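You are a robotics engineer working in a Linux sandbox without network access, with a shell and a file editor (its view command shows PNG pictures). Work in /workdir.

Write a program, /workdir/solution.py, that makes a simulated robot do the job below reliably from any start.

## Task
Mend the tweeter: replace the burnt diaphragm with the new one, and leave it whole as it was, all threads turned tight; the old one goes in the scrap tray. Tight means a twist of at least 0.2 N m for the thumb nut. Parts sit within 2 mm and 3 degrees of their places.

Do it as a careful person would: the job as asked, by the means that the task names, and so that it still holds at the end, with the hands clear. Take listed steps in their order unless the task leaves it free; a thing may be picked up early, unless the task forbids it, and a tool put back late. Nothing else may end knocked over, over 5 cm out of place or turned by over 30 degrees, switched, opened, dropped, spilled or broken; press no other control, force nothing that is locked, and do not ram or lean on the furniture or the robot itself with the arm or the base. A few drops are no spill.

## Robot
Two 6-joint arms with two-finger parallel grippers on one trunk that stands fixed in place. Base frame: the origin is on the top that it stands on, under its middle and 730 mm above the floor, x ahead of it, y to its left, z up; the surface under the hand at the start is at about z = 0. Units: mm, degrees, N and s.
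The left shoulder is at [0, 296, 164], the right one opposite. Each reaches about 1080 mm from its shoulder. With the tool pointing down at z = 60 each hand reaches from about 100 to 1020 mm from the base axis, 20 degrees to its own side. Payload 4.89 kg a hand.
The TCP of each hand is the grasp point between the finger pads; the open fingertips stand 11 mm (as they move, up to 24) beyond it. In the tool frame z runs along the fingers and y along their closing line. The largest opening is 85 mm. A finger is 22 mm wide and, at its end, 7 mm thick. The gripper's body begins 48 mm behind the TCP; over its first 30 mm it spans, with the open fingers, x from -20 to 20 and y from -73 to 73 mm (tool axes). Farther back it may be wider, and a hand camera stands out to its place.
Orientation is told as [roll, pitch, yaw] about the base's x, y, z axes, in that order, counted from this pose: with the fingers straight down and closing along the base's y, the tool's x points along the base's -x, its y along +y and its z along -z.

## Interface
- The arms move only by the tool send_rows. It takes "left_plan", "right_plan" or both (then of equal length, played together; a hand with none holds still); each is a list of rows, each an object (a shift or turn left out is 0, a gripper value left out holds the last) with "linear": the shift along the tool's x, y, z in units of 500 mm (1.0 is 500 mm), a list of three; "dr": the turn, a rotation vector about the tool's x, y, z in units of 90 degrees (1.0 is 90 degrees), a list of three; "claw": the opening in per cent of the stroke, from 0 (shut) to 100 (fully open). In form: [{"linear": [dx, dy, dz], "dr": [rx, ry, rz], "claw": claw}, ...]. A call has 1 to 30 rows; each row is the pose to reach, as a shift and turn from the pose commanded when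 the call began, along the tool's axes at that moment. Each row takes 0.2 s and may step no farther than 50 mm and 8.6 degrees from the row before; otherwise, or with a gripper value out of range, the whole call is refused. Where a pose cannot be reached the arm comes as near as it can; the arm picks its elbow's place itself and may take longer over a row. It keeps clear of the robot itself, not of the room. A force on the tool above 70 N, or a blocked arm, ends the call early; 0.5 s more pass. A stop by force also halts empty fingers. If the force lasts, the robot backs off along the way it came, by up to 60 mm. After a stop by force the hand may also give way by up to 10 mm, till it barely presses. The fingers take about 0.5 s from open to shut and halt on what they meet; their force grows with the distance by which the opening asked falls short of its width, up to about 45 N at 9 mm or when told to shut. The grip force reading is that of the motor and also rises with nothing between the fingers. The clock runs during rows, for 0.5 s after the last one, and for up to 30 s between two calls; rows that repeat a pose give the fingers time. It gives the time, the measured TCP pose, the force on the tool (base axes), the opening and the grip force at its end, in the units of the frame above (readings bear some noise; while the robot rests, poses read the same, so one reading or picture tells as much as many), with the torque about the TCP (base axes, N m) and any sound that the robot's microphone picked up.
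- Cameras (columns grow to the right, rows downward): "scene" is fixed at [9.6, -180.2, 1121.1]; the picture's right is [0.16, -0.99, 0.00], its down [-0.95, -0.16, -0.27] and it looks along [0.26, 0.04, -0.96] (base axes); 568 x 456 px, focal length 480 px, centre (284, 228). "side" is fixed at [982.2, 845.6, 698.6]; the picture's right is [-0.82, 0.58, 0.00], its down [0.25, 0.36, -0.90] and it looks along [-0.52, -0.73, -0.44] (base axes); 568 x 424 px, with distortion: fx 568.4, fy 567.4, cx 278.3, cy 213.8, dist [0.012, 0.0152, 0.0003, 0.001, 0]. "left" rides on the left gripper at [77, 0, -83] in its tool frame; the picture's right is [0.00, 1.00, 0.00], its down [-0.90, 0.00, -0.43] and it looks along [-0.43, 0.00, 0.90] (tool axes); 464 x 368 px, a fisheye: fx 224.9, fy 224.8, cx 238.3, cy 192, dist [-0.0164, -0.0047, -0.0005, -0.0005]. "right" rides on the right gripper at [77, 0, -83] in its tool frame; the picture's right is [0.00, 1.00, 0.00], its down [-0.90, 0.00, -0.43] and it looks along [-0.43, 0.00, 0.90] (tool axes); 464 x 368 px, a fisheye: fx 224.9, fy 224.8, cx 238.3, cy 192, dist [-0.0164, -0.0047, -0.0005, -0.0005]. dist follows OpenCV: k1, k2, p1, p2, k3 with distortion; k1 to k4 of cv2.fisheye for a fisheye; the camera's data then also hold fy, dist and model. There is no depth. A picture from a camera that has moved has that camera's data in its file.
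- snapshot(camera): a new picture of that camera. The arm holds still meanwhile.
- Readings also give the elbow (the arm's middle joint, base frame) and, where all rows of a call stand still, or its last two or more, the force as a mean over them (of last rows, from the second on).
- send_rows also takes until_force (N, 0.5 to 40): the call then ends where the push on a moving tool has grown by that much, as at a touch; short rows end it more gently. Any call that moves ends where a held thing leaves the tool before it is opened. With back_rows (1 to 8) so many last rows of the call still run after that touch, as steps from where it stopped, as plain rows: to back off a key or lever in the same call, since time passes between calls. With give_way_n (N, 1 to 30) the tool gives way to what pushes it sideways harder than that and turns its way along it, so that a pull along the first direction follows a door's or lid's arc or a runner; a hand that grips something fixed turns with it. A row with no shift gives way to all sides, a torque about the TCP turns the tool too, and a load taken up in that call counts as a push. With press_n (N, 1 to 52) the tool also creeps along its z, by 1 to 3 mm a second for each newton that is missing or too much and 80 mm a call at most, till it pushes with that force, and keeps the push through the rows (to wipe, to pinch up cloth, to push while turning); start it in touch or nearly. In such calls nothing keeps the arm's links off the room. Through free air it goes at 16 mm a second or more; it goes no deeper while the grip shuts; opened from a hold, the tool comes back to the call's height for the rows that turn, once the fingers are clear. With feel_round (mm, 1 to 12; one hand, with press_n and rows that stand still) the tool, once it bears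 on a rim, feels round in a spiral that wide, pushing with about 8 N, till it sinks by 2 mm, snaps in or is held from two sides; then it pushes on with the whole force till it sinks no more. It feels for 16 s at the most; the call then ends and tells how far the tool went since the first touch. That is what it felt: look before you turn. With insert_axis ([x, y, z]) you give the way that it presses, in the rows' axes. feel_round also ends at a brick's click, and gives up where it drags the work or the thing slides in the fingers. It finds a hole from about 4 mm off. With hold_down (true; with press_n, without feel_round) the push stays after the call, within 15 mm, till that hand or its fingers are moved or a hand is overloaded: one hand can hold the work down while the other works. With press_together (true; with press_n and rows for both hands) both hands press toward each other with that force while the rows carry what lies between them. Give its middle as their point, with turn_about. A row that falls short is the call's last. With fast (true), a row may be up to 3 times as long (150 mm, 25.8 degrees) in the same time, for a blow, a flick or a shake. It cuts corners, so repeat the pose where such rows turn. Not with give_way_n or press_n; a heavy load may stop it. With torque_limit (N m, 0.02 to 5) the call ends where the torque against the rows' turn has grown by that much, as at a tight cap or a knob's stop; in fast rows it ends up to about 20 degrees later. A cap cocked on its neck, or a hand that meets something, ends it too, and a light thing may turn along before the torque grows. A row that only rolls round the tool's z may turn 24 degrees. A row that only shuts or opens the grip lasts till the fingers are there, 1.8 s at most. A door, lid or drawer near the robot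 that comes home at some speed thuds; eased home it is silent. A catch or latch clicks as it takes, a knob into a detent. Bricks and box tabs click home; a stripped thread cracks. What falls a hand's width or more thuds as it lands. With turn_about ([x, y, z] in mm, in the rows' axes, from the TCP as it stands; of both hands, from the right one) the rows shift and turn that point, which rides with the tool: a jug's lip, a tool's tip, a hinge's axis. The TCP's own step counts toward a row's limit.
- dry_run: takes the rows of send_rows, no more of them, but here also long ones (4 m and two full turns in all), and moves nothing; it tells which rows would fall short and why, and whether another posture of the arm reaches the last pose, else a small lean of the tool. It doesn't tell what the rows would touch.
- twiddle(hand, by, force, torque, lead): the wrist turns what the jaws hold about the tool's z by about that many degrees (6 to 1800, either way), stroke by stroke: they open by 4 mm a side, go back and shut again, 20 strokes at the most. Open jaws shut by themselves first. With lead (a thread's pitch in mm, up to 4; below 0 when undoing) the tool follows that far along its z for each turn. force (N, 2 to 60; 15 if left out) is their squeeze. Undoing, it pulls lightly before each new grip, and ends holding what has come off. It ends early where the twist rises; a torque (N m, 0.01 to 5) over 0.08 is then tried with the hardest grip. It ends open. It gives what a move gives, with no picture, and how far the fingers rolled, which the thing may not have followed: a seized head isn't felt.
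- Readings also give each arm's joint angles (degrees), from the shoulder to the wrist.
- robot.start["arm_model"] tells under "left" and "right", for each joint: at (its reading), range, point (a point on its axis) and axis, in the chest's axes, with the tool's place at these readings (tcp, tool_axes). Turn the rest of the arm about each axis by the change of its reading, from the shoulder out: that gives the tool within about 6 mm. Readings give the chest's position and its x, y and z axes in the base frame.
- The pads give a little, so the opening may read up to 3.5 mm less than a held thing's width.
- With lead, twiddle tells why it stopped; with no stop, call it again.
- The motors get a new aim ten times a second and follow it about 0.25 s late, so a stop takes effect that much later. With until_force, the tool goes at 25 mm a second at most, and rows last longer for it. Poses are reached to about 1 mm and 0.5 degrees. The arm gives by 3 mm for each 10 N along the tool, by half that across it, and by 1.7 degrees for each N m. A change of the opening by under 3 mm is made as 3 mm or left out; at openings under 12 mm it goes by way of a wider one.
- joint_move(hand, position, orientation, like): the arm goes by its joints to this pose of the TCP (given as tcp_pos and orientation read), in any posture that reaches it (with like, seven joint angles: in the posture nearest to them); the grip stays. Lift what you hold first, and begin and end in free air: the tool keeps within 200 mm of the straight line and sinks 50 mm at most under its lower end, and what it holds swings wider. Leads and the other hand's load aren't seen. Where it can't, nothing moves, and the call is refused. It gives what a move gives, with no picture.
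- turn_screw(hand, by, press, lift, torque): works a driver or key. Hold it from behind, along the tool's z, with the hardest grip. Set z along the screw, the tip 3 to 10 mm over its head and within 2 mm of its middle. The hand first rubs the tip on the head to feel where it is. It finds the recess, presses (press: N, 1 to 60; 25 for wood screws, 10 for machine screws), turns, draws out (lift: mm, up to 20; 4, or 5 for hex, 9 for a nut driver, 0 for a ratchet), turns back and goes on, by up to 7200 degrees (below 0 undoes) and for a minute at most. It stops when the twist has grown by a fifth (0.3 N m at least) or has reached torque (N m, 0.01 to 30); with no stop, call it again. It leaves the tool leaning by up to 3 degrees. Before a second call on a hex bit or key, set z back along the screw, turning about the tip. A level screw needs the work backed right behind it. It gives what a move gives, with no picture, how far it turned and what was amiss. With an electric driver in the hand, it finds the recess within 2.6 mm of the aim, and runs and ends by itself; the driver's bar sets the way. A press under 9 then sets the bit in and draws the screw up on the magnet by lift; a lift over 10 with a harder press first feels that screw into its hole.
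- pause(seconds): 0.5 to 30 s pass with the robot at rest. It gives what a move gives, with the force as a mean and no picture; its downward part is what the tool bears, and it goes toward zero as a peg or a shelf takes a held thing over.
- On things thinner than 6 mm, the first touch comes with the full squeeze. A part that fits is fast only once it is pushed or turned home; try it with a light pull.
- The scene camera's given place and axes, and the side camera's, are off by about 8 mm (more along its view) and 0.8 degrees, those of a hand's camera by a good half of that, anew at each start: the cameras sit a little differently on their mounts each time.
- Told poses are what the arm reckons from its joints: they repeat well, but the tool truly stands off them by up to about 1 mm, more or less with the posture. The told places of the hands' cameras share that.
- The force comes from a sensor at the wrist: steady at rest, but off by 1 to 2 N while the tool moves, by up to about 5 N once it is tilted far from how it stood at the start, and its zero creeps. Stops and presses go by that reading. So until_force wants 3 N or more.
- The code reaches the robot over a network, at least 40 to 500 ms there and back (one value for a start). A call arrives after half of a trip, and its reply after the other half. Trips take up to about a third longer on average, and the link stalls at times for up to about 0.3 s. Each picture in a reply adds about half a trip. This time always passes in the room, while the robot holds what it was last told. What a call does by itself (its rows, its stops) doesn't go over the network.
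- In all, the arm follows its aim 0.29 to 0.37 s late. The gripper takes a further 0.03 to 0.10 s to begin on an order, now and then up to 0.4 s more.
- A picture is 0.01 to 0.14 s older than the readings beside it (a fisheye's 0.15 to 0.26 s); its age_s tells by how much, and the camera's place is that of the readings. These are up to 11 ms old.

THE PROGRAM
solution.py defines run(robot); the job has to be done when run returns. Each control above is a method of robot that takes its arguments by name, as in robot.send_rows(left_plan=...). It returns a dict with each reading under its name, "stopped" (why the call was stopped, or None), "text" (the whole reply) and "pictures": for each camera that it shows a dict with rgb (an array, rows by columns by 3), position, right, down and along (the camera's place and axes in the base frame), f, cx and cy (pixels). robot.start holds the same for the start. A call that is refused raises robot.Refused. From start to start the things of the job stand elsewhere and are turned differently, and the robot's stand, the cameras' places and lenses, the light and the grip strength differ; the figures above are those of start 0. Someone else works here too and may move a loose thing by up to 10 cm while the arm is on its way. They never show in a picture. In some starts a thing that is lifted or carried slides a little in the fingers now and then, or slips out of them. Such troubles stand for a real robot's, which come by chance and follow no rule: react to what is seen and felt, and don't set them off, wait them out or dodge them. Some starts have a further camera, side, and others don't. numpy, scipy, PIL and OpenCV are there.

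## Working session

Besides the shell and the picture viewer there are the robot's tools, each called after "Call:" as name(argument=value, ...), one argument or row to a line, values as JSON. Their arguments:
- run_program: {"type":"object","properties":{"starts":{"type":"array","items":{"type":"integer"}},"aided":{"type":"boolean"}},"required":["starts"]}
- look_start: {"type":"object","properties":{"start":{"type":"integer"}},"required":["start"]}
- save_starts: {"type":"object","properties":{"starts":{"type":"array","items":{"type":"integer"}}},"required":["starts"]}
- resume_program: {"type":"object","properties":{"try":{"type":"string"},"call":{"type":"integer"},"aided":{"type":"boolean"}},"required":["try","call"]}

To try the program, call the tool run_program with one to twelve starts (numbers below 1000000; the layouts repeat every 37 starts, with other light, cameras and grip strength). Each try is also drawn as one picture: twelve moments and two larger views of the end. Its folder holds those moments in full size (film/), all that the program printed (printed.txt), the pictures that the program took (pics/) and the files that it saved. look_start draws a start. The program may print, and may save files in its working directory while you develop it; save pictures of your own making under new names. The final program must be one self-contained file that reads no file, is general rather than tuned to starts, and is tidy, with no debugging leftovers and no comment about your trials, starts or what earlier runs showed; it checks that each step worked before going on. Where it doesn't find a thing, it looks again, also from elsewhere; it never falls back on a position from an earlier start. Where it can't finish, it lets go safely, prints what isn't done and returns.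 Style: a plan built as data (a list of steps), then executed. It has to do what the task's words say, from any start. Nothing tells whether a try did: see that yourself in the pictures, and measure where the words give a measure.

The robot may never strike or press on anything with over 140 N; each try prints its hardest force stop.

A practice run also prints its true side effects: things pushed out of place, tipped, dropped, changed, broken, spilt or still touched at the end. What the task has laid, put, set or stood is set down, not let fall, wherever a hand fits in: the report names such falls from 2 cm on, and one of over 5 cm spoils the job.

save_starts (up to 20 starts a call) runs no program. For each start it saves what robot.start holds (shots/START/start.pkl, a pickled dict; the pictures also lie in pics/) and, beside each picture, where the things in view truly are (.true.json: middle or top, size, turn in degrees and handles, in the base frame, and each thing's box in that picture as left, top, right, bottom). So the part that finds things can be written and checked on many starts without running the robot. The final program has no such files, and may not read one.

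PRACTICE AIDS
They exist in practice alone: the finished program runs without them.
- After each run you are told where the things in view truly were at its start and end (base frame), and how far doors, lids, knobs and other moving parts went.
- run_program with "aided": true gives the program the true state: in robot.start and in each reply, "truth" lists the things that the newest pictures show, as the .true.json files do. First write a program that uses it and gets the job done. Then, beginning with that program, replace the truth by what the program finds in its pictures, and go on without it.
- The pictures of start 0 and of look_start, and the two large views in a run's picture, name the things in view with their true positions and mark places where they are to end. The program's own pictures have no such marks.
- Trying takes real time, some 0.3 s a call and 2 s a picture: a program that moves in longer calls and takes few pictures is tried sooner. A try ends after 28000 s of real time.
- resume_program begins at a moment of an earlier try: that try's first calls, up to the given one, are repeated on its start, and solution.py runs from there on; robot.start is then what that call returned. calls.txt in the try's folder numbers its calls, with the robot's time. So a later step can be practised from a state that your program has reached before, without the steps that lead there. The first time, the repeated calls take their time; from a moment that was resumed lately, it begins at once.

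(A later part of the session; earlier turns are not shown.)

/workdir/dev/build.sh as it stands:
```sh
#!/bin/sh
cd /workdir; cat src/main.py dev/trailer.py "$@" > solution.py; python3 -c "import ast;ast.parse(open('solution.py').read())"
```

View /workdir/v/m1.png

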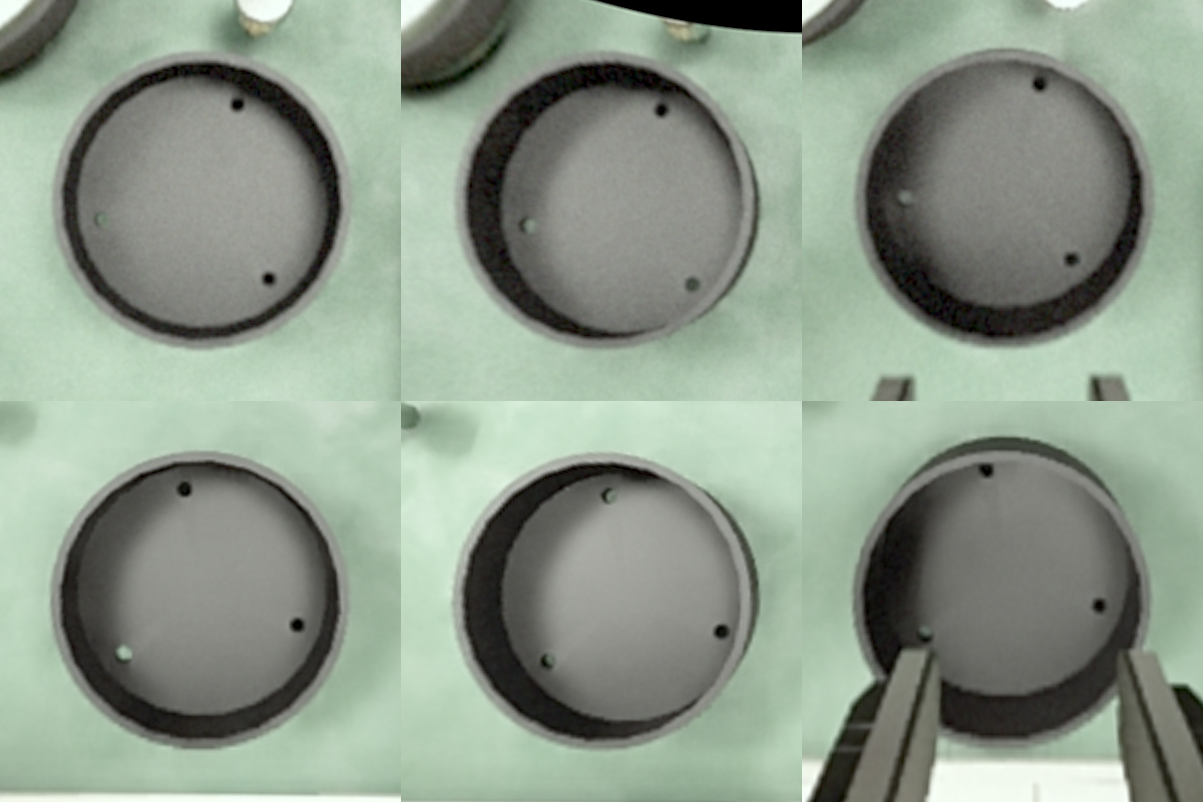

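```bash
cd /workdir; grep -c "DROPPED" runs/*/log.txt | grep -v ":0" | cut -d_ -f1 | uniq -c; grep -h "DROPPED" runs/*/log.txt | sed 's/.*DROPPED //; s/ at.*//; s/nut ./nut/' | sort | uniq -c; grep "DROPPED cover" runs/*/log.txt | cut -c6-20,40-110; sed -n '/cover/p' runs/020_start1014/log.txt | grep -i "drop" | head
```

```text
      2 runs/019
     12 runs/020
      2 runs/021
     12 runs/022
     12 runs/023
     12 runs/024
     30 burnt diaphragm
     19 cover
      1 cover from [ 189. -171.   73.] r 0 to ([188.0, -171.0, 73.0], 'r', 1, 'moved', 1, 'tilt', 0)
      1 cover from [ 248. -112.   97.] r 114 to ([310.0, -17.0, 88.0], 'r', 1, 'moved', 114, 'tilt', 0)
      1 cover from [ 296. -126.   97.] r 43 to ([281.0, -126.0, 61.0], 'r', 49, 'moved', 15, 'tilt', 49)
      1 cover from [ 325. -103.   97.] r 57 to ([347.0, -268.0, 27.0], 'r', 222, 'moved', 167, 'tilt', 174)
      1 cover from [222. -32.  97.] r 14 to ([209.0, -24.0, 73.0], 'r', 1, 'moved', 15, 'tilt', 0)
      1 cover from [306. -88.  97.] r 157 to ([303.0, -112.0, 25.0], 'r', 148, 'moved', 24, 'tilt', 0)
      1 cover from [334. -60.  97.] r 111 to ([298.0, -115.0, 63.0], 'r', 63, 'moved', 66, 'tilt', 57)
      1 cover from [339. -51.  97.] r 14 to ([352.0, -57.0, 73.0], 'r', 0, 'moved', 15, 'tilt', 0)
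     25 new diaphragm
     12 nut
      1 nut from [ 139. -118.  105.] r 117 to ([149.0, -112.0, 17.0], 'r', 107, 'moved', 11, 'tilt', 0)
      1 nut from [ 194. -110.  121.] r 105 to ([188.0, -105.0, 17.0], 'r', 98, 'moved', 8, 'tilt', 0)
      1 nut from [ 223. -142.  121.] r 101 to ([233.0, -134.0, 17.0], 'r', 88, 'moved', 13, 'tilt', 0)
      1 nut from [ 241. -169.  105.] r 60 to ([228.0, -159.0, 97.0], 'r', 50, 'moved', 17, 'tilt', 0)
      1 nut from [ 268. -232.   90.] r 147 to ([268.0, -232.0, 17.0], 'r', 147, 'moved', 0, 'tilt', 0)
      1 nut from [ 273. -169.  121.] r 71 to ([264.0, -156.0, 96.0], 'r', 55, 'moved', 16, 'tilt', 0)
      1 nut from [ 280. -198.  121.] r 130 to ([279.0, -273.0, 17.0], 'r', 199, 'moved', 75, 'tilt', 180)
      1 nut from [ 291. -123.  121.] r 91 to ([257.0, -74.0, 17.0], 'r', 97, 'moved', 60, 'tilt', 180)
      1 nut from [ 300. -152.   90.] r 143 to ([300.0, -156.0, 17.0], 'r', 147, 'moved', 4, 'tilt', 0)
      1 nut from [ 306. -146.  121.] r 129 to ([307.0, -135.0, 17.0], 'r', 119, 'moved', 11, 'tilt', 0)
      1 nut from [ 308. -128.  121.] r 143 to ([236.0, -106.0, 17.0], 'r', 87, 'moved', 75, 'tilt', 180)
      1 nut from [ 322. -154.  105.] r 101 to ([321.0, -130.0, 17.0], 'r', 79, 'moved', 24, 'tilt', 180)
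      1 nut from [ 364. -156.  106.] r 143 to ([364.0, -159.0, 17.0], 'r', 146, 'moved', 3, 'tilt', 0)
      1 nut from [158. -10. 121.] r 2 to ([151.0, 2.0, 114.0], 'r', 16, 'moved', 14, 'tilt', 0)
      1 nut from [183. -51. 121.] r 31 to ([192.0, -37.0, 114.0], 'r', 18, 'moved', 16, 'tilt', 0)
      1 nut from [204.   0.  62.] r 144 to ([204.0, 1.0, 17.0], 'r', 145, 'moved', 1, 'tilt', 0)
      1 nut from [206. -59. 121.] r 29 to ([198.0, -72.0, 97.0], 'r', 29, 'moved', 15, 'tilt', 0)
      1 nut from [212. -43. 121.] r 129 to ([213.0, -58.0, 17.0], 'r', 114, 'moved', 15, 'tilt', 0)
      1 nut from [224. -76. 121.] r 105 to ([233.0, -66.0, 17.0], 'r', 92, 'moved', 13, 'tilt', 0)
      1 nut from [227. -40. 121.] r 118 to ([234.0, -36.0, 17.0], 'r', 110, 'moved', 9, 'tilt', 0)
      1 nut from [247. -93. 121.] r 79 to ([272.0, -155.0, 11.0], 'r', 145, 'moved', 67, 'tilt', 73)
      1 nut from [260. -32. 121.] r 146 to ([249.0, -37.0, 17.0], 'r', 135, 'moved', 12, 'tilt', 0)
      1 nut from [261. -62. 121.] r 130 to ([241.0, -91.0, 11.0], 'r', 94, 'moved', 36, 'tilt', 73)
      1 nut from [264.  80. 106.] r 143 to ([265.0, 78.0, 17.0], 'r', 141, 'moved', 2, 'tilt', 0)
      1 nut from [281. -45. 121.] r 45 to ([270.0, -64.0, 97.0], 'r', 40, 'moved', 22, 'tilt', 0)
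      1 nut from [285. -90. 105.] r 66 to ([224.0, -87.0, 13.0], 'r', 117, 'moved', 61, 'tilt', 90)
      1 nut from [288.  48.  76.] r 144 to ([289.0, 48.0, 17.0], 'r', 144, 'moved', 1, 'tilt', 0)
      1 nut from [296. -72. 105.] r 145 to ([283.0, -16.0, 17.0], 'r', 180, 'moved', 57, 'tilt', 180)
      1 nut from [312.  12.  62.] r 144 to ([311.0, 14.0, 17.0], 'r', 145, 'moved', 2, 'tilt', 0)
      1 nut from [337.  11. 105.] r 100 to ([337.0, -1.0, 17.0], 'r', 89, 'moved', 12, 'tilt', 0)
      1 nut from [347. -73. 121.] r 31 to ([359.0, -60.0, 96.0], 'r', 30, 'moved', 18, 'tilt', 0)
      1 nut from [372.  28. 105.] r 76 to ([452.0, 76.0, 13.0], 'r', 169, 'moved', 93, 'tilt', 90)
      1 nut from [376. -94. 121.] r 43 to ([384.0, -89.0, 92.0], 'r', 45, 'moved', 9, 'tilt', 90)
     25 ring
      1 ring from [ 182. -100.   97.] r 44 to ([206.0, -95.0, 52.0], 'r', 64, 'moved', 24, 'tilt', 21)
      1 ring from [ 278. -167.   97.] r 101 to ([268.0, -154.0, 26.0], 'r', 85, 'moved', 16, 'tilt', 49)
      1 ring from [312. -83.  97.] r 43 to ([301.0, -98.0, 52.0], 'r', 61, 'moved', 18, 'tilt', 29)
      1 ring from [342. -15.  97.] r 0 to ([342.0, -17.0, 67.0], 'r', 2, 'moved', 2, 'tilt', 0)
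019_start1035/l  986    DROPPED cover at [335.6 -29.4] {'name': 'back cover', 'centre'
020_start1002/l 1094    DROPPED cover from [334. -60.  97.] r 111 to ([298.0, -115.0, 
020_start1004/l 1153    DROPPED cover from [ 189. -171.   73.] r 0 to ([188.0, -171.0,
020_start1007/l 1041    DROPPED cover from [339. -51.  97.] r 14 to ([352.0, -57.0, 73
020_start1009/l  932    DROPPED cover from [222. -32.  97.] r 14 to ([209.0, -24.0, 73
020_start1010/l 1043    DROPPED cover from [306. -88.  97.] r 157 to ([303.0, -112.0, 
020_start1012/l  931    DROPPED cover from [ 248. -112.   97.] r 114 to ([310.0, -17.0
020_start1014/l 1107    DROPPED cover from [ 325. -103.   97.] r 57 to ([347.0, -268.0
020_start1017/l 1097    DROPPED cover from [ 296. -126.   97.] r 43 to ([281.0, -126.0
021_start1019/l 1357      DROPPED cover at [230.6 -54.5 153.7  -0.2   0.2   4.4]
022_start1021/l  804      DROPPED cover at [308.3 -17.4 154.7   0.    0.1  -2.8]
022_start1023/l  803      DROPPED cover at [204.2 -78.4 154.9   0.   -0.1  10.2]
022_start1024/l  761      DROPPED cover at [320.1 -45.  154.3  -0.2   0.    7. ]
022_start1025/l  935      DROPPED cover at [203.7 -84.1 154.4   0.1   0.1   0. ]
022_start1027/l  822      DROPPED cover at [294.4 -87.1 122.9   0.   -0.1 -17.9]
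022_start1028/l  789      DROPPED cover at [248.4 -35.4 154.3   0.    0.   -8.3]
022_start1029/l  747      DROPPED cover at [ 256.7 -164.   154.4   -0.2    0.1    0.1]
022_start1032/l  806      DROPPED cover at [304.4 -61.5 154.5  -0.1  -0.2 -18. ]
022_start1033/l  893      DROPPED cover at [205.8 -66.2 154.3   0.1   0.1   5. ]
022_start1034/l  816      DROPPED cover at [177.9 -35.9 154.3   0.2  -0.1  -8.1]
022_start1037/l  807      DROPPED cover at [388.2 -67.7 154.6  -0.1   0.    0.3]
023_start1045/l 2603      DROPPED cover at [311.7 -76.5  99.7   0.    0.    0. ]
023_start1045/l 2671      DROPPED cover at [311.5 -75.9  99.6  -0.1   0.    0. ]
024_start1050/l  956      DROPPED cover at [299.3 -13.7 154.4  -0.1   0.    5.5]
024_start1052/l 1373      DROPPED cover at [160.7 -26.  153.7   0.2   0.   -1.4]
024_start1056/l 1117      DROPPED cover at [159.1 -69.1 153.9   0.   -0.1   7.9]
024_start1058/l 1096      DROPPED cover at [308.4 -19.7 153.7   0.2   0.1  -1.9]
 261  456.4  1107    DROPPED cover from [ 325. -103.   97.] r 57 to ([347.0, -268.0, 27.0], 'r', 222, 'moved', 167, 'tilt', 174)
```

```bash
cd /workdir; sh dev/build.sh dev/x_inject.py
```

```text
(no output)
```

Call:
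run_program(
  starts=[1054,1059,1060,1062,1063,1064,1065,1066,1067,1068,1069,1070],
  aided=true,
)

```text
start 1054: the program ran to its end; ended at 1529 s after 855 calls; force stops 0; side effects: none; picture: runs/025_start1054/film.png
truly, at the start (base frame, mm): tweeter magnet middle [305.0, -84.0, 45.0], turned -150.0 degrees; diaphragm middle [404.0, 167.0, 15.0], turned -94.0 degrees; back cover middle [305.0, -84.0, 73.0], turned -150.0 degrees; thumb nut middle [328.0, -123.0, 96.0], turned -150.0 degrees; thumb nut middle [328.0, -44.0, 96.0], turned -150.0 degrees; thumb nut middle [259.0, -84.0, 96.0], turned -150.0 degrees; scrap top [188.0, 161.0, 4.0], turned -99.0 degrees; tweeter leaflet middle [592.0, 28.0, 133.0], turned -89.0 degrees; duster middle [411.0, -269.0, 17.0], its own corners [[500.0, -216.0, 1.0], [453.0, -267.0, 1.0], [425.0, -354.0, 2.0], [423.0, -280.0, 47.0]], 30% lying open; white spares tray middle [404.0, 167.0, 8.0], turned -94.0 degrees; red band t-shirt middle [268.0, -488.0, 27.0], its own corners (two of the hem, then the upper outer ends) [[188.0, -450.0, 2.0], [296.0, -590.0, 2.0], [317.0, -529.0, 25.0], [260.0, -394.0, 1.0]], the middle of its top edge [347.0, -509.0, 2.0], 21% lying open
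truly, at the end (base frame, mm): tweeter magnet middle [302.0, -82.0, 45.0], turned -151.0 degrees; diaphragm middle [302.0, -82.0, 59.0], turned -94.0 degrees; back cover middle [302.0, -81.0, 73.0], turned -151.0 degrees; thumb nut middle [325.0, -122.0, 96.0], turned -19.0 degrees; thumb nut middle [326.0, -43.0, 96.0], turned -167.0 degrees; thumb nut middle [256.0, -82.0, 96.0], turned -164.0 degrees; burnt diaphragm middle [188.0, 164.0, 15.0], turned 149.0 degrees; scrap top [188.0, 161.0, 4.0], turned -99.0 degrees; duster middle [411.0, -269.0, 17.0], its own corners [[500.0, -216.0, 1.0], [453.0, -267.0, 1.0], [425.0, -354.0, 2.0], [423.0, -280.0, 47.0]], 30% lying open; tweeter leaflet middle [592.0, 28.0, 133.0], turned -89.0 degrees; white spares tray middle [404.0, 167.0, 8.0], turned -94.0 degrees

start 1059: the program ran to its end; ended at 547 s after 316 calls; force stops 0; side effects: wh ring is still touched; picture: runs/025_start1059/film.png
truly, at the start (base frame, mm): tweeter magnet middle [294.0, -123.0, 45.0], turned -97.0 degrees; diaphragm middle [402.0, 199.0, 15.0], turned -79.0 degrees; back cover middle [294.0, -123.0, 73.0], turned -97.0 degrees; thumb nut middle [339.0, -129.0, 96.0], turned -97.0 degrees; thumb nut middle [276.0, -81.0, 96.0], turned -97.0 degrees; thumb nut middle [266.0, -160.0, 96.0], turned -97.0 degrees; scrap top [206.0, 171.0, 4.0], turned -119.0 degrees; tweeter leaflet middle [594.0, 30.0, 133.0], turned -90.0 degrees; white spares tray middle [402.0, 199.0, 8.0], turned -79.0 degrees; red band t-shirt middle [268.0, -488.0, 27.0], its own corners (two of the hem, then the upper outer ends) [[188.0, -450.0, 2.0], [296.0, -590.0, 2.0], [317.0, -529.0, 25.0], [260.0, -394.0, 1.0]], the middle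 of its top edge [347.0, -509.0, 2.0], 21% lying open; duster middle [411.0, -269.0, 17.0], its own corners [[500.0, -216.0, 1.0], [453.0, -267.0, 1.0], [425.0, -354.0, 2.0], [423.0, -280.0, 47.0]], 30% lying open
truly, at the end (base frame, mm): tweeter magnet middle [294.0, -123.0, 45.0], turned -97.0 degrees; diaphragm middle [402.0, 199.0, 15.0], turned -79.0 degrees; clamp ring middle [385.0, -108.0, 29.0], turned -56.0 degrees; back cover middle [311.0, 20.0, 25.0], turned -87.0 degrees; thumb nut middle [396.0, -20.0, 17.0], turned 7.0 degrees; thumb nut middle [228.0, 4.0, 17.0], turned -98.0 degrees; thumb nut middle [152.0, -144.0, 17.0], turned 5.0 degrees; burnt diaphragm middle [293.0, -124.0, 59.0], turned -97.0 degrees; scrap top [206.0, 171.0, 4.0], turned -119.0 degrees; duster middle [411.0, -269.0, 17.0], its own corners [[500.0, -216.0, 1.0], [453.0, -267.0, 1.0], [425.0, -354.0, 2.0], [423.0, -280.0, 47.0]], 30% lying open; tweeter leaflet middle [594.0, 30.0, 133.0], turned -90.0 degrees; white spares tray middle [402.0, 199.0, 8.0], turned -79.0 degrees; scrap tray middle [206.0, 171.0, 12.0], turned -119.0 degrees; red band t-shirt middle [268.0, -488.0, 27.0], its own corners (two of the hem, then the upper outer ends) [[188.0, -450.0, 2.0], [296.0, -590.0, 2.0], [317.0, -529.0, 25.0], [260.0, -394.0, 1.0]], the middle of its top edge [347.0, -509.0, 2.0], 21% lying open
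Stopped: the hand has no room to put the ring down.
Not done: take out the ring; put the burnt diaphragm in the scrap tray; fit the new diaphragm; put the ring back; put the cover back; screw on nut 1; screw on nut 2; screw on nut 3; check that nut 1 is tight; check that nut 2 is tight; check that nut 3 is tight; take the hand away.

start 1060: the program ran to its end; ended at 1318 s after 760 calls; force stops 0; side effects: wh diaphragm does not stay where it was left; picture: runs/025_start1060/film.png
truly, at the start (base frame, mm): tweeter magnet middle [248.0, -39.0, 45.0], turned -73.0 degrees; diaphragm middle [391.0, 153.0, 15.0], turned -90.0 degrees; back cover middle [248.0, -39.0, 73.0], turned -73.0 degrees; thumb nut middle [292.0, -26.0, 96.0], turned -73.0 degrees; thumb nut middle [214.0, -8.0, 96.0], turned -73.0 degrees; thumb nut middle [237.0, -84.0, 96.0], turned -73.0 degrees; scrap top [234.0, 202.0, 4.0], turned -87.0 degrees; tweeter leaflet middle [589.0, 34.0, 133.0], turned -90.0 degrees; duster middle [411.0, -269.0, 17.0], its own corners [[501.0, -216.0, 1.0], [453.0, -267.0, 1.0], [425.0, -354.0, 2.0], [424.0, -280.0, 47.0]], 30% lying open; white spares tray middle [391.0, 153.0, 8.0], turned -90.0 degrees
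truly, at the end (base frame, mm): tweeter magnet middle [247.0, -39.0, 45.0], turned -73.0 degrees; diaphragm middle [263.0, 56.0, -18.0], turned 137.0 degrees; clamp ring middle [293.0, -192.0, 7.0], turned -90.0 degrees; back cover middle [413.0, 7.0, 25.0], turned -88.0 degrees; thumb nut middle [352.0, -140.0, 17.0], turned -161.0 degrees; thumb nut middle [136.0, -132.0, 17.0], turned -170.0 degrees; thumb nut middle [219.0, -180.0, 17.0], turned -72.0 degrees; burnt diaphragm middle [234.0, 201.0, 15.0], turned -90.0 degrees; scrap top [234.0, 202.0, 4.0], turned -87.0 degrees; tweeter leaflet middle [589.0, 34.0, 133.0], turned -90.0 degrees; white spares tray middle [391.0, 153.0, 8.0], turned -90.0 degrees; duster middle [411.0, -269.0, 17.0], its own corners [[501.0, -216.0, 1.0], [453.0, -267.0, 1.0], [425.0, -354.0, 2.0], [424.0, -280.0, 47.0]], 30% lying open; scrap tray middle [234.0, 202.0, 12.0], turned -87.0 degrees
Stopped: the new diaphragm can't be found.
Not done: fit the new diaphragm; put the ring back; put the cover back; screw on nut 1; screw on nut 2; screw on nut 3; check that nut 1 is tight; check that nut 2 is tight; check that nut 3 is tight; take the hand away.

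start 1062: the program ran to its end; ended at 1194 s after 758 calls; force stops 0; side effects: none; picture: runs/025_start1062/film.png
truly, at the start (base frame, mm): tweeter magnet middle [346.0, -68.0, 45.0], turned -99.0 degrees; diaphragm middle [403.0, 174.0, 15.0], turned -92.0 degrees; back cover middle [346.0, -68.0, 73.0], turned -99.0 degrees; thumb nut middle [391.0, -75.0, 96.0], turned -99.0 degrees; thumb nut middle [329.0, -25.0, 96.0], turned -99.0 degrees; thumb nut middle [317.0, -103.0, 96.0], turned -99.0 degrees; scrap top [236.0, 188.0, 4.0], turned -78.0 degrees; tweeter leaflet middle [592.0, 17.0, 133.0], turned -90.0 degrees; white spares tray middle [403.0, 174.0, 8.0], turned -92.0 degrees; duster middle [411.0, -269.0, 17.0], its own corners [[500.0, -216.0, 1.0], [453.0, -267.0, 1.0], [425.0, -354.0, 2.0], [423.0, -280.0, 47.0]], 30% lying open
truly, at the end (base frame, mm): tweeter magnet middle [345.0, -66.0, 45.0], turned -100.0 degrees; diaphragm middle [345.0, -66.0, 59.0], turned -102.0 degrees; back cover middle [345.0, -65.0, 73.0], turned -100.0 degrees; thumb nut middle [390.0, -74.0, 96.0], turned 58.0 degrees; thumb nut middle [329.0, -23.0, 96.0], turned -110.0 degrees; thumb nut middle [316.0, -101.0, 96.0], turned -101.0 degrees; burnt diaphragm middle [237.0, 189.0, 15.0], turned -90.0 degrees; scrap top [236.0, 188.0, 4.0], turned -78.0 degrees; tweeter leaflet middle [592.0, 17.0, 133.0], turned -90.0 degrees; duster middle [411.0, -269.0, 17.0], its own corners [[500.0, -216.0, 1.0], [453.0, -267.0, 1.0], [425.0, -354.0, 2.0], [423.0, -280.0, 47.0]], 30% lying open; white spares tray middle [403.0, 174.0, 8.0], turned -92.0 degrees; scrap tray middle [236.0, 188.0, 12.0], turned -78.0 degrees

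start 1063: the program ran to its end; ended at 1325 s after 837 calls; force stops 0; side effects: none; picture: runs/025_start1063/film.png
truly, at the start (base frame, mm): tweeter magnet middle [349.0, -60.0, 45.0], turned -136.0 degrees; diaphragm middle [405.0, 160.0, 15.0], turned -90.0 degrees; back cover middle [349.0, -60.0, 73.0], turned -136.0 degrees; thumb nut middle [380.0, -93.0, 96.0], turned -136.0 degrees; thumb nut middle [362.0, -16.0, 96.0], turned -136.0 degrees; thumb nut middle [304.0, -71.0, 96.0], turned -136.0 degrees; scrap top [256.0, 227.0, 4.0], turned -93.0 degrees; tweeter leaflet middle [582.0, 41.0, 133.0], turned -90.0 degrees; duster middle [411.0, -269.0, 17.0], its own corners [[500.0, -216.0, 1.0], [453.0, -267.0, 1.0], [425.0, -354.0, 2.0], [423.0, -280.0, 47.0]], 30% lying open; white spares tray middle [405.0, 160.0, 8.0], turned -90.0 degrees
truly, at the end (base frame, mm): tweeter magnet middle [347.0, -57.0, 45.0], turned -137.0 degrees; diaphragm middle [347.0, -57.0, 59.0], turned -77.0 degrees; back cover middle [347.0, -56.0, 73.0], turned -137.0 degrees; thumb nut middle [378.0, -91.0, 96.0], turned -80.0 degrees; thumb nut middle [361.0, -13.0, 96.0], turned -146.0 degrees; thumb nut middle [302.0, -67.0, 96.0], turned -39.0 degrees; burnt diaphragm middle [256.0, 227.0, 15.0], turned -150.0 degrees; scrap top [256.0, 227.0, 4.0], turned -93.0 degrees; tweeter leaflet middle [582.0, 41.0, 133.0], turned -90.0 degrees; duster middle [411.0, -270.0, 14.0], its own corners [[505.0, -217.0, 1.0], [453.0, -269.0, 1.0], [415.0, -364.0, 3.0], [420.0, -285.0, 38.0]], 30% lying open; white spares tray middle [405.0, 160.0, 8.0], turned -90.0 degrees

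start 1064: the program ran to its end; ended at 1465 s after 932 calls; force stops 0; side effects: none; picture: runs/025_start1064/film.png
truly, at the start (base frame, mm): tweeter magnet middle [294.0, -87.0, 45.0], turned -48.0 degrees; diaphragm middle [403.0, 174.0, 15.0], turned -91.0 degrees; back cover middle [294.0, -87.0, 73.0], turned -48.0 degrees; thumb nut middle [329.0, -56.0, 96.0], turned -48.0 degrees; thumb nut middle [251.0, -72.0, 96.0], turned -48.0 degrees; thumb nut middle [304.0, -132.0, 96.0], turned -48.0 degrees; scrap top [209.0, 195.0, 4.0], turned -96.0 degrees; tweeter leaflet middle [585.0, 18.0, 133.0], turned -90.0 degrees; white spares tray middle [403.0, 174.0, 8.0], turned -91.0 degrees; duster middle [411.0, -269.0, 17.0], its own corners [[500.0, -216.0, 1.0], [453.0, -267.0, 1.0], [425.0, -354.0, 2.0], [423.0, -280.0, 47.0]], 30% lying open
truly, at the end (base frame, mm): tweeter magnet middle [294.0, -87.0, 45.0], turned -50.0 degrees; diaphragm middle [294.0, -87.0, 59.0], turned -112.0 degrees; back cover middle [294.0, -87.0, 73.0], turned -50.0 degrees; thumb nut middle [329.0, -57.0, 96.0], turned -116.0 degrees; thumb nut middle [250.0, -72.0, 96.0], turned 16.0 degrees; thumb nut middle [302.0, -132.0, 96.0], turned 33.0 degrees; burnt diaphragm middle [209.0, 195.0, 15.0], turned -30.0 degrees; scrap top [209.0, 195.0, 4.0], turned -96.0 degrees; duster middle [411.0, -269.0, 17.0], its own corners [[500.0, -216.0, 1.0], [453.0, -267.0, 1.0], [425.0, -354.0, 2.0], [423.0, -280.0, 47.0]], 30% lying open; tweeter leaflet middle [585.0, 18.0, 133.0], turned -90.0 degrees

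start 1065: the program ran to its end; ended at 438 s after 215 calls; force stops 0; side effects: none; picture: runs/025_start1065/film.png
truly, at the start (base frame, mm): tweeter magnet middle [289.0, -94.0, 45.0], turned -47.0 degrees; diaphragm middle [403.0, 194.0, 15.0], turned -95.0 degrees; back cover middle [289.0, -94.0, 73.0], turned -47.0 degrees; thumb nut middle [323.0, -63.0, 96.0], turned -47.0 degrees; thumb nut middle [245.0, -81.0, 96.0], turned -47.0 degrees; thumb nut middle [299.0, -139.0, 96.0], turned -47.0 degrees; scrap top [219.0, 188.0, 4.0], turned -83.0 degrees; tweeter leaflet middle [594.0, 30.0, 133.0], turned -90.0 degrees; white spares tray middle [403.0, 194.0, 8.0], turned -95.0 degrees; duster middle [411.0, -269.0, 17.0], its own corners [[500.0, -216.0, 1.0], [453.0, -267.0, 1.0], [425.0, -354.0, 2.0], [423.0, -280.0, 47.0]], 30% lying open; scrap tray middle [219.0, 188.0, 12.0], turned -83.0 degrees
truly, at the end (base frame, mm): tweeter magnet middle [289.0, -95.0, 45.0], turned -47.0 degrees; diaphragm middle [403.0, 194.0, 15.0], turned -95.0 degrees; back cover middle [289.0, -95.0, 73.0], turned -47.0 degrees; thumb nut middle [372.0, 24.0, 17.0], turned -39.0 degrees; thumb nut middle [148.0, -116.0, 17.0], turned -47.0 degrees; thumb nut middle [420.0, -11.0, 17.0], turned 54.0 degrees; scrap top [219.0, 188.0, 4.0], turned -83.0 degrees; tweeter leaflet middle [594.0, 30.0, 133.0], turned -90.0 degrees; white spares tray middle [403.0, 194.0, 8.0], turned -95.0 degrees; duster middle [411.0, -269.0, 17.0], its own corners [[500.0, -216.0, 1.0], [453.0, -267.0, 1.0], [425.0, -354.0, 2.0], [423.0, -280.0, 47.0]], 30% lying open; scrap tray middle [219.0, 188.0, 12.0], turned -83.0 degrees
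Stopped: there is no room for the cover.
Not done: take off the cover; take out the ring; put the burnt diaphragm in the scrap tray; fit the new diaphragm; put the ring back; put the cover back; screw on nut 1; screw on nut 2; screw on nut 3; check that nut 1 is tight; check that nut 2 is tight; check that nut 3 is tight; take the hand away.

start 1066: the program ran to its end; ended at 1311 s after 792 calls; force stops 0; side effects: none; picture: runs/025_start1066/film.png
truly, at the start (base frame, mm): tweeter magnet middle [286.0, -23.0, 45.0], turned -150.0 degrees; diaphragm middle [399.0, 179.0, 15.0], turned -94.0 degrees; back cover middle [286.0, -23.0, 73.0], turned -150.0 degrees; thumb nut middle [309.0, -63.0, 96.0], turned -150.0 degrees; thumb nut middle [309.0, 17.0, 96.0], turned -150.0 degrees; thumb nut middle [240.0, -23.0, 96.0], turned -150.0 degrees; scrap top [220.0, 184.0, 4.0], turned -76.0 degrees; tweeter leaflet middle [594.0, 30.0, 133.0], turned -90.0 degrees; duster middle [411.0, -269.0, 17.0], its own corners [[500.0, -216.0, 1.0], [453.0, -267.0, 1.0], [425.0, -354.0, 2.0], [423.0, -280.0, 47.0]], 30% lying open; white spares tray middle [399.0, 179.0, 8.0], turned -94.0 degrees
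truly, at the end (base frame, mm): tweeter magnet middle [284.0, -22.0, 45.0], turned -151.0 degrees; diaphragm middle [284.0, -22.0, 59.0], turned -94.0 degrees; back cover middle [284.0, -22.0, 73.0], turned -151.0 degrees; thumb nut middle [307.0, -63.0, 96.0], turned 4.0 degrees; thumb nut middle [308.0, 17.0, 96.0], turned 105.0 degrees; thumb nut middle [238.0, -22.0, 96.0], turned 152.0 degrees; burnt diaphragm middle [220.0, 185.0, 15.0], turned -150.0 degrees; scrap top [220.0, 184.0, 4.0], turned -76.0 degrees; tweeter leaflet middle [594.0, 30.0, 133.0], turned -90.0 degrees; duster middle [411.0, -269.0, 17.0], its own corners [[500.0, -216.0, 1.0], [453.0, -267.0, 1.0], [425.0, -354.0, 2.0], [423.0, -280.0, 47.0]], 30% lying open; white spares tray middle [399.0, 179.0, 8.0], turned -94.0 degrees; scrap tray middle [220.0, 184.0, 12.0], turned -76.0 degrees

start 1067: the program ran to its end; ended at 1257 s after 771 calls; force stops 0; side effects: none; picture: runs/025_start1067/film.png
truly, at the start (base frame, mm): tweeter magnet middle [147.0, -154.0, 45.0], turned -123.0 degrees; diaphragm middle [410.0, 153.0, 15.0], turned -86.0 degrees; back cover middle [147.0, -154.0, 73.0], turned -123.0 degrees; thumb nut middle [186.0, -179.0, 96.0], turned -123.0 degrees; thumb nut middle [150.0, -108.0, 96.0], turned -123.0 degrees; thumb nut middle [106.0, -175.0, 96.0], turned -123.0 degrees; scrap top [208.0, 113.0, 4.0], turned -81.0 degrees; tweeter leaflet middle [594.0, 30.0, 133.0], turned -90.0 degrees; red band t-shirt middle [268.0, -488.0, 27.0], its own corners (two of the hem, then the upper outer ends) [[188.0, -450.0, 2.0], [296.0, -590.0, 2.0], [317.0, -529.0, 25.0], [260.0, -394.0, 1.0]], the middle of its top edge [347.0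, -509.0, 2.0], 21% lying open; duster middle [411.0, -269.0, 17.0], its own corners [[500.0, -216.0, 1.0], [453.0, -267.0, 1.0], [425.0, -354.0, 2.0], [423.0, -280.0, 47.0]], 30% lying open; white spares tray middle [410.0, 153.0, 8.0], turned -86.0 degrees
truly, at the end (base frame, mm): tweeter magnet middle [146.0, -154.0, 45.0], turned -123.0 degrees; diaphragm middle [146.0, -154.0, 59.0], turned -59.0 degrees; back cover middle [146.0, -153.0, 73.0], turned -123.0 degrees; thumb nut middle [185.0, -179.0, 96.0], turned -132.0 degrees; thumb nut middle [149.0, -108.0, 96.0], turned 131.0 degrees; thumb nut middle [105.0, -174.0, 96.0], turned 131.0 degrees; burnt diaphragm middle [208.0, 113.0, 15.0], turned -150.0 degrees; scrap top [208.0, 113.0, 4.0], turned -81.0 degrees; duster middle [411.0, -269.0, 17.0], its own corners [[500.0, -216.0, 1.0], [453.0, -267.0, 1.0], [425.0, -354.0, 2.0], [423.0, -280.0, 47.0]], 30% lying open; scrap tray middle [208.0, 113.0, 12.0], turned -81.0 degrees; red band t-shirt middle [268.0, -488.0, 27.0], its own corners (two of the hem, then the upper outer ends) [[188.0, -450.0, 2.0], [296.0, -590.0, 2.0], [317.0, -529.0, 25.0], [260.0, -394.0, 1.0]], the middle of its top edge [347.0, -509.0, 2.0], 21% lying open

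start 1068: the program ran to its end; ended at 1481 s after 733 calls; force stops 0; side effects: none; picture: runs/025_start1068/film.png
truly, at the start (base frame, mm): tweeter magnet middle [118.0, -114.0, 45.0], turned -95.0 degrees; diaphragm middle [405.0, 182.0, 15.0], turned -90.0 degrees; back cover middle [118.0, -114.0, 73.0], turned -95.0 degrees; thumb nut middle [163.0, -118.0, 96.0], turned -95.0 degrees; thumb nut middle [98.0, -73.0, 96.0], turned -95.0 degrees; thumb nut middle [91.0, -152.0, 96.0], turned -95.0 degrees; scrap top [241.0, 39.0, 4.0], turned -177.0 degrees; red band t-shirt middle [268.0, -488.0, 27.0], its own corners (two of the hem, then the upper outer ends) [[188.0, -450.0, 2.0], [296.0, -590.0, 2.0], [317.0, -529.0, 25.0], [260.0, -394.0, 1.0]], the middle of its top edge [347.0, -509.0, 2.0], 21% lying open; tweeter leaflet middle [594.0, 30.0, 133.0], turned -90.0 degrees; duster middle [411.0, -269.0, 17.0], its own corners [[500.0, -216.0, 1.0], [453.0, -267.0, 1.0], [425.0, -354.0, 2.0], [423.0, -280.0, 47.0]], 30% lying open; scrap tray middle [241.0, 39.0, 12.0], turned -177.0 degrees; white spares tray middle [405.0, 182.0, 8.0], turned -90.0 degrees
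truly, at the end (base frame, mm): tweeter magnet middle [116.0, -117.0, 45.0], turned -96.0 degrees; diaphragm middle [116.0, -117.0, 59.0], turned -96.0 degrees; back cover middle [116.0, -117.0, 73.0], turned -97.0 degrees; thumb nut middle [162.0, -122.0, 96.0], turned 157.0 degrees; thumb nut middle [97.0, -75.0, 96.0], turned 152.0 degrees; thumb nut middle [89.0, -154.0, 96.0], turned 177.0 degrees; burnt diaphragm middle [241.0, 39.0, 15.0], turned -90.0 degrees; scrap top [241.0, 39.0, 4.0], turned -177.0 degrees; scrap tray middle [241.0, 39.0, 12.0], turned -177.0 degrees; duster middle [411.0, -269.0, 17.0], its own corners [[500.0, -216.0, 1.0], [453.0, -267.0, 1.0], [425.0, -354.0, 2.0], [423.0, -280.0, 47.0]], 30% lying open; string wax stick middle [-35.0, 110.0, 28.0], turned 163.0 degrees

start 1069: the program ran to its end; ended at 1971 s after 1032 calls; force stops 0; side effects: none; picture: runs/025_start1069/film.png
truly, at the start (base frame, mm): tweeter magnet middle [313.0, -18.0, 45.0], turned -116.0 degrees; diaphragm middle [395.0, 167.0, 15.0], turned -98.0 degrees; back cover middle [313.0, -18.0, 73.0], turned -116.0 degrees; thumb nut middle [355.0, -38.0, 96.0], turned -116.0 degrees; thumb nut middle [310.0, 27.0, 96.0], turned -116.0 degrees; thumb nut middle [275.0, -44.0, 96.0], turned -116.0 degrees; scrap top [197.0, 211.0, 4.0], turned -65.0 degrees; tweeter leaflet middle [592.0, 27.0, 133.0], turned -91.0 degrees; duster middle [411.0, -269.0, 17.0], its own corners [[501.0, -216.0, 1.0], [453.0, -267.0, 1.0], [425.0, -354.0, 2.0], [424.0, -280.0, 47.0]], 30% lying open; white spares tray middle [395.0, 167.0, 8.0], turned -98.0 degrees
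truly, at the end (base frame, mm): tweeter magnet middle [312.0, -18.0, 45.0], turned -115.0 degrees; diaphragm middle [312.0, -17.0, 59.0], turned -122.0 degrees; back cover middle [312.0, -17.0, 73.0], turned -115.0 degrees; thumb nut middle [401.0, -132.0, 17.0], turned -106.0 degrees; thumb nut middle [308.0, 28.0, 96.0], turned 147.0 degrees; thumb nut middle [209.0, 68.0, 13.0], turned 81.0 degrees; burnt diaphragm middle [197.0, 212.0, 15.0], turned -90.0 degrees; scrap top [197.0, 211.0, 4.0], turned -65.0 degrees; white spares tray middle [395.0, 167.0, 8.0], turned -98.0 degrees; scrap tray middle [197.0, 211.0, 12.0], turned -65.0 degrees; tweeter leaflet middle [592.0, 27.0, 133.0], turned -91.0 degrees; string wax stick middle [-35.0, 110.0, 28.0], turned 163.0 degrees; hex key middle [65.0, 290.0, 3.0], turned -86.0 degrees; duster middle [411.0, -269.0, 17.0], its own corners [[501.0, -216.0, 1.0], [453.0, -267.0, 1.0], [425.0, -354.0, 2.0], [424.0, -280.0, 47.0]], 30% lying open
Stopped: the nut 2 isn't where it should be.
Not done: screw on nut 2; screw on nut 3; check that nut 1 is tight; check that nut 2 is tight; check that nut 3 is tight; take the hand away.

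start 1070: the program ran to its end; ended at 1591 s after 1063 calls; force stops 0; side effects: none; picture: runs/025_start1070/film.png
truly, at the start (base frame, mm): tweeter magnet middle [170.0, -42.0, 45.0], turned -82.0 degrees; diaphragm middle [389.0, 166.0, 15.0], turned -93.0 degrees; back cover middle [170.0, -42.0, 73.0], turned -82.0 degrees; thumb nut middle [216.0, -36.0, 96.0], turned -82.0 degrees; thumb nut middle [142.0, -6.0, 96.0], turned -82.0 degrees; thumb nut middle [153.0, -85.0, 96.0], turned -82.0 degrees; scrap top [198.0, 223.0, 4.0], turned -91.0 degrees; tweeter leaflet middle [589.0, 14.0, 133.0], turned -92.0 degrees; duster middle [411.0, -269.0, 17.0], its own corners [[500.0, -216.0, 1.0], [453.0, -267.0, 1.0], [425.0, -354.0, 2.0], [423.0, -280.0, 47.0]], 30% lying open; white spares tray middle [389.0, 166.0, 8.0], turned -93.0 degrees
truly, at the end (base frame, mm): tweeter magnet middle [171.0, -42.0, 45.0], turned -83.0 degrees; diaphragm middle [171.0, -42.0, 59.0], turned -86.0 degrees; back cover middle [171.0, -41.0, 73.0], turned -83.0 degrees; thumb nut middle [217.0, -36.0, 96.0], turned -162.0 degrees; thumb nut middle [143.0, -5.0, 96.0], turned -25.0 degrees; thumb nut middle [153.0, -84.0, 96.0], turned -8.0 degrees; burnt diaphragm middle [198.0, 224.0, 15.0], turned -90.0 degrees; scrap top [198.0, 223.0, 4.0], turned -91.0 degrees; string wax stick middle [-35.0, 110.0, 28.0], turned 163.0 degrees; duster middle [411.0, -269.0, 17.0], its own corners [[500.0, -216.0, 1.0], [453.0, -267.0, 1.0], [425.0, -354.0, 2.0], [423.0, -280.0, 47.0]], 30% lying open; scrap tray middle [198.0, 223.0, 12.0], turned -91.0 degrees
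```

```bash
cd /workdir; N=400 python3 dev/ev.py 025 2>&1 | cut -c1-190 | awk '/^025/{p=($0~/1059|1063|1065|1069/)} p'
```

```text
025_start1059
  L278 DROP ring at [341.4 -67.7 118.3]
      true [314,-98,66]/-94/23 found 0.78 [316 -98  66] t20
      L311 the fingers don't have the ring
      true [385,-107,29]/-56/90 found 0.82 [ 386 -107   29] t89
      L344 the hand has no room to put the ring down
      L350 the hand has no room to put the ring down
      L356 the hand has no room to put the ring down
      L362 the hand has no room to put the ring down
      L368 the hand has no room to put the ring down
025_start1063
  L165 DROP nut 2 at [246.9 -80.4 165.]
      true [380,-93,96]/-136/0 [445,48,17]/-129/0 [259,-77,17]/-23/0 found 0.80 [258 -77  16] t0
  L670 DROP nut 3 at [ 341. -162.5 166.3]
      true [368,-230,18]/150/178 [361,-14,96]/-137/0 [304,-69,96]/-36/0 found 0.63 [ 367 -230   17] t180
      true [330,-215,13]/-121/90 [361,-14,96]/-137/0 [304,-69,96]/-36/0 found 0.71 [ 330 -214   12] t90
025_start1065
      L239 there is no room for the cover
      L244 there is no room for the cover
      L249 there is no room for the cover
      L254 there is no room for the cover
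      L259 there is no room for the cover
      L264 there is no room for the cover
025_start1069
  L429 DROP cover at [308.9 -46.4 154.7]
      true [259,-51,64]/-89/58 found 0.84 [259 -50  63] t59
  L629 DROP nut 2 at [ 208.2 -114.8 121.7]
      true [401,-132,17]/-106/0 [308,28,96]/147/0 [209,-54,17]/121/180 found 0.76 [208 -54  16] t180
      true [401,-132,17]/-106/0 [308,28,96]/147/0 [183,-86,11]/163/73 found 0.68 [183 -85  11] t74
      L858 the nut 2 doesn't go in
      L900 the nut 2 doesn't go in
      L928 the nut 2 has moved
      L939 the nut 2 isn't where it should be
      true [401,-132,17]/-106/0 [308,28,96]/147/0 [221,-3,17]/169/180 found 0.78 [221  -2  17] t180
      true [401,-132,17]/-106/0 [308,28,96]/147/0 [192,68,11]/83/73 found 0.69 [193  69  11] t76
      L1042 the nut 2 isn't where it should be
```

```bash
cd /workdir; s=1059; n=$(grep -n DROPPED runs/025_start$s/log.txt | tail -1 | cut -d: -f1); tail -n +$n runs/025_start$s/log.txt | grep -v " fit \|truth" | sed 's/ A\[.*P\[/ P[/; s/ F\[.*\] w/ w/; s/  */ /g' | cut -c12-190 | head -64
```

```text
839 DROPPED ring at [341.4 -67.7 118.3 0.2 0.1 -5. ]
841 grip(48.00) -> None P[341.4, -67.7, 118.3] O[0.2, 0.1, -5.0] w47.7 gf0
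841 TROUBLE in carry the hand didn't get to its place (the held thing left the tool) P[341.4, -67.7, 118.3] O[0.2, 0.1, -5.0] w47.7 gf0
841 TROUBLE in set_down the hand didn't get to its place (the held thing left the tool) P[341.4, -67.7, 118.3] O[0.2, 0.1, -5.0] w47.7 gf0
841 FAILED the hand didn't get to its place (the held thing left the tool)
841 ===== tidy_up middle [ 294.88 -123.33] studs 112.53078274056315 lead [0. 0.]
842 grip(57.70) -> None P[341.4, -67.7, 118.2] O[0.2, 0.1, -5.0] w57.6 gf0
843 retrieve(ring)
843 search(ring)
871 search(ring) -> [0.78 [315.7 -97.98 65.5 ] [0.19 0.27 0.94]] P[416.4, -174.6, 175.1] O[0.2, 0.2, -0.2] w57.6 gf0
871 clear_spot(ring)
871 free_spot(ring) -> [436. 44.] P[416.4, -174.6, 175.1] O[0.2, 0.2, -0.2] w57.6 gf0
882 first_free(ring, list3168) -> [315.51 -99.64 86.49 0. -5. 90. ] P[516.2, 47.0, 169.4] O[0.1, 0.2, -0.2] w57.6 gf0
883 grip(71.00) -> None P[516.2, 46.7, 169.5] O[0.2, 0.1, -0.2] w70.7 gf0
896 feel(86.49, 3, 5) -> False P[315.5, -99.5, 86.6] O[0.0, -5.0, 89.7] w70.7 gf0
897 grip(48.00) -> None P[315.9, -99.4, 88.4] O[0.1, -5.0, 89.6] w48.0 gf1
897 TROUBLE in retrieve the fingers don't have the ring P[315.9, -99.4, 88.4] O[0.1, -5.0, 89.6] w48.0 gf1
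897 FAILED the fingers don't have the ring
897 ===== tidy_up middle [ 294.88 -123.33] studs 112.53078274056315 lead [0. 0.]
900 grip(58.00) -> None P[315.8, -99.4, 88.5] O[0.1, -5.0, 89.6] w57.9 gf0
903 retrieve(ring)
903 search(ring)
937 search(ring) -> [0.82 [ 386.18 -107.38 29.47] [0.84 0.55 0.01]] P[486.4, -184.7, 169.6] O[0.3, 0.2, 0.1] w57.9 gf0
937 clear_spot(ring)
937 free_spot(ring) -> [436. 44.] P[486.4, -184.7, 169.6] O[0.3, 0.2, 0.1] w57.9 gf0
942 first_free(ring, list1188) -> [ 393.02 -102.91 42.56 0. -35. -146.88] P[516.1, 46.9, 169.6] O[0.2, 0.2, 0.1] w57.9 gf0
943 grip(71.00) -> None P[516.5, 46.8, 169.5] O[0.2, 0.1, 0.1] w70.7 gf0
959 feel(42.56, 3, 5) -> False P[392.7, -102.9, 42.0] O[-0.6, -35.1, -146.4] w70.7 gf0
961 grip(48.00) -> None P[393.0, -102.8, 42.3] O[-0.6, -35.1, -146.4] w56.8 gf36
961 underside [-5.02 0. 19.32] upward [ 0.81 0. -0.59]
961 set_down([436. 44.], 0)
961 first_free(ring, gen) -> None P[393.0, -102.8, 42.3] O[-0.6, -35.1, -146.4] w56.8 gf36
961 TROUBLE in set_down the hand has no room to put the ring down P[393.0, -102.8, 42.3] O[-0.6, -35.1, -146.4] w56.8 gf36
961 TROUBLE in retrieve the hand has no room to put the ring down P[393.0, -102.8, 42.3] O[-0.6, -35.1, -146.4] w56.8 gf36
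961 FAILED the hand has no room to put the ring down
961 ===== tidy_up middle [ 294.88 -123.33] studs 112.53078274056315 lead [0. 0.]
961 free_spot(ring) -> [288. 296.] P[393.0, -102.8, 42.3] O[-0.6, -35.1, -146.4] w56.8 gf36
961 set_down([288. 296.], 0)
961 first_free(ring, gen) -> None P[393.0, -102.8, 42.3] O[-0.6, -35.1, -146.4] w56.8 gf36
961 TROUBLE in set_down the hand has no room to put the ring down P[393.0, -102.8, 42.3] O[-0.6, -35.1, -146.4] w56.8 gf36
961 FAILED the hand has no room to put the ring down
961 ===== tidy_up middle [ 294.88 -123.33] studs 112.53078274056315 lead [0. 0.]
961 free_spot(ring) -> [388. 332.] P[393.0, -102.8, 42.3] O[-0.6, -35.1, -146.4] w56.8 gf36
961 set_down([388. 332.], 0)
961 first_free(ring, gen) -> None P[393.0, -102.8, 42.3] O[-0.6, -35.1, -146.4] w56.8 gf36
961 TROUBLE in set_down the hand has no room to put the ring down P[393.0, -102.8, 42.3] O[-0.6, -35.1, -146.4] w56.8 gf36
961 FAILED the hand has no room to put the ring down
961 ===== tidy_up middle [ 294.88 -123.33] studs 112.53078274056315 lead [0. 0.]
961 free_spot(ring) -> [104. 272.] P[393.0, -102.8, 42.3] O[-0.6, -35.1, -146.4] w56.8 gf36
961 set_down([104. 272.], 0)
962 first_free(ring, gen) -> None P[393.0, -102.8, 42.3] O[-0.6, -35.1, -146.4] w56.8 gf36
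962 TROUBLE in set_down the hand has no room to put the ring down P[393.0, -102.8, 42.3] O[-0.6, -35.1, -146.4] w56.8 gf36
962 FAILED the hand has no room to put the ring down
962 ===== let_go middle [ 294.88 -123.33] studs 112.53078274056315 lead [0. 0.]
962 free_spot(ring) -> [204. 336.] P[393.0, -102.8, 42.3] O[-0.6, -35.1, -146.4] w56.8 gf36
962 set_down([204. 336.], 0)
962 first_free(ring, gen) -> None P[393.0, -102.8, 42.3] O[-0.6, -35.1, -146.4] w56.8 gf36
962 TROUBLE in set_down the hand has no room to put the ring down P[393.0, -102.8, 42.3] O[-0.6, -35.1, -146.4] w56.8 gf36
962 FAILED the hand has no room to put the ring down
962 END
```

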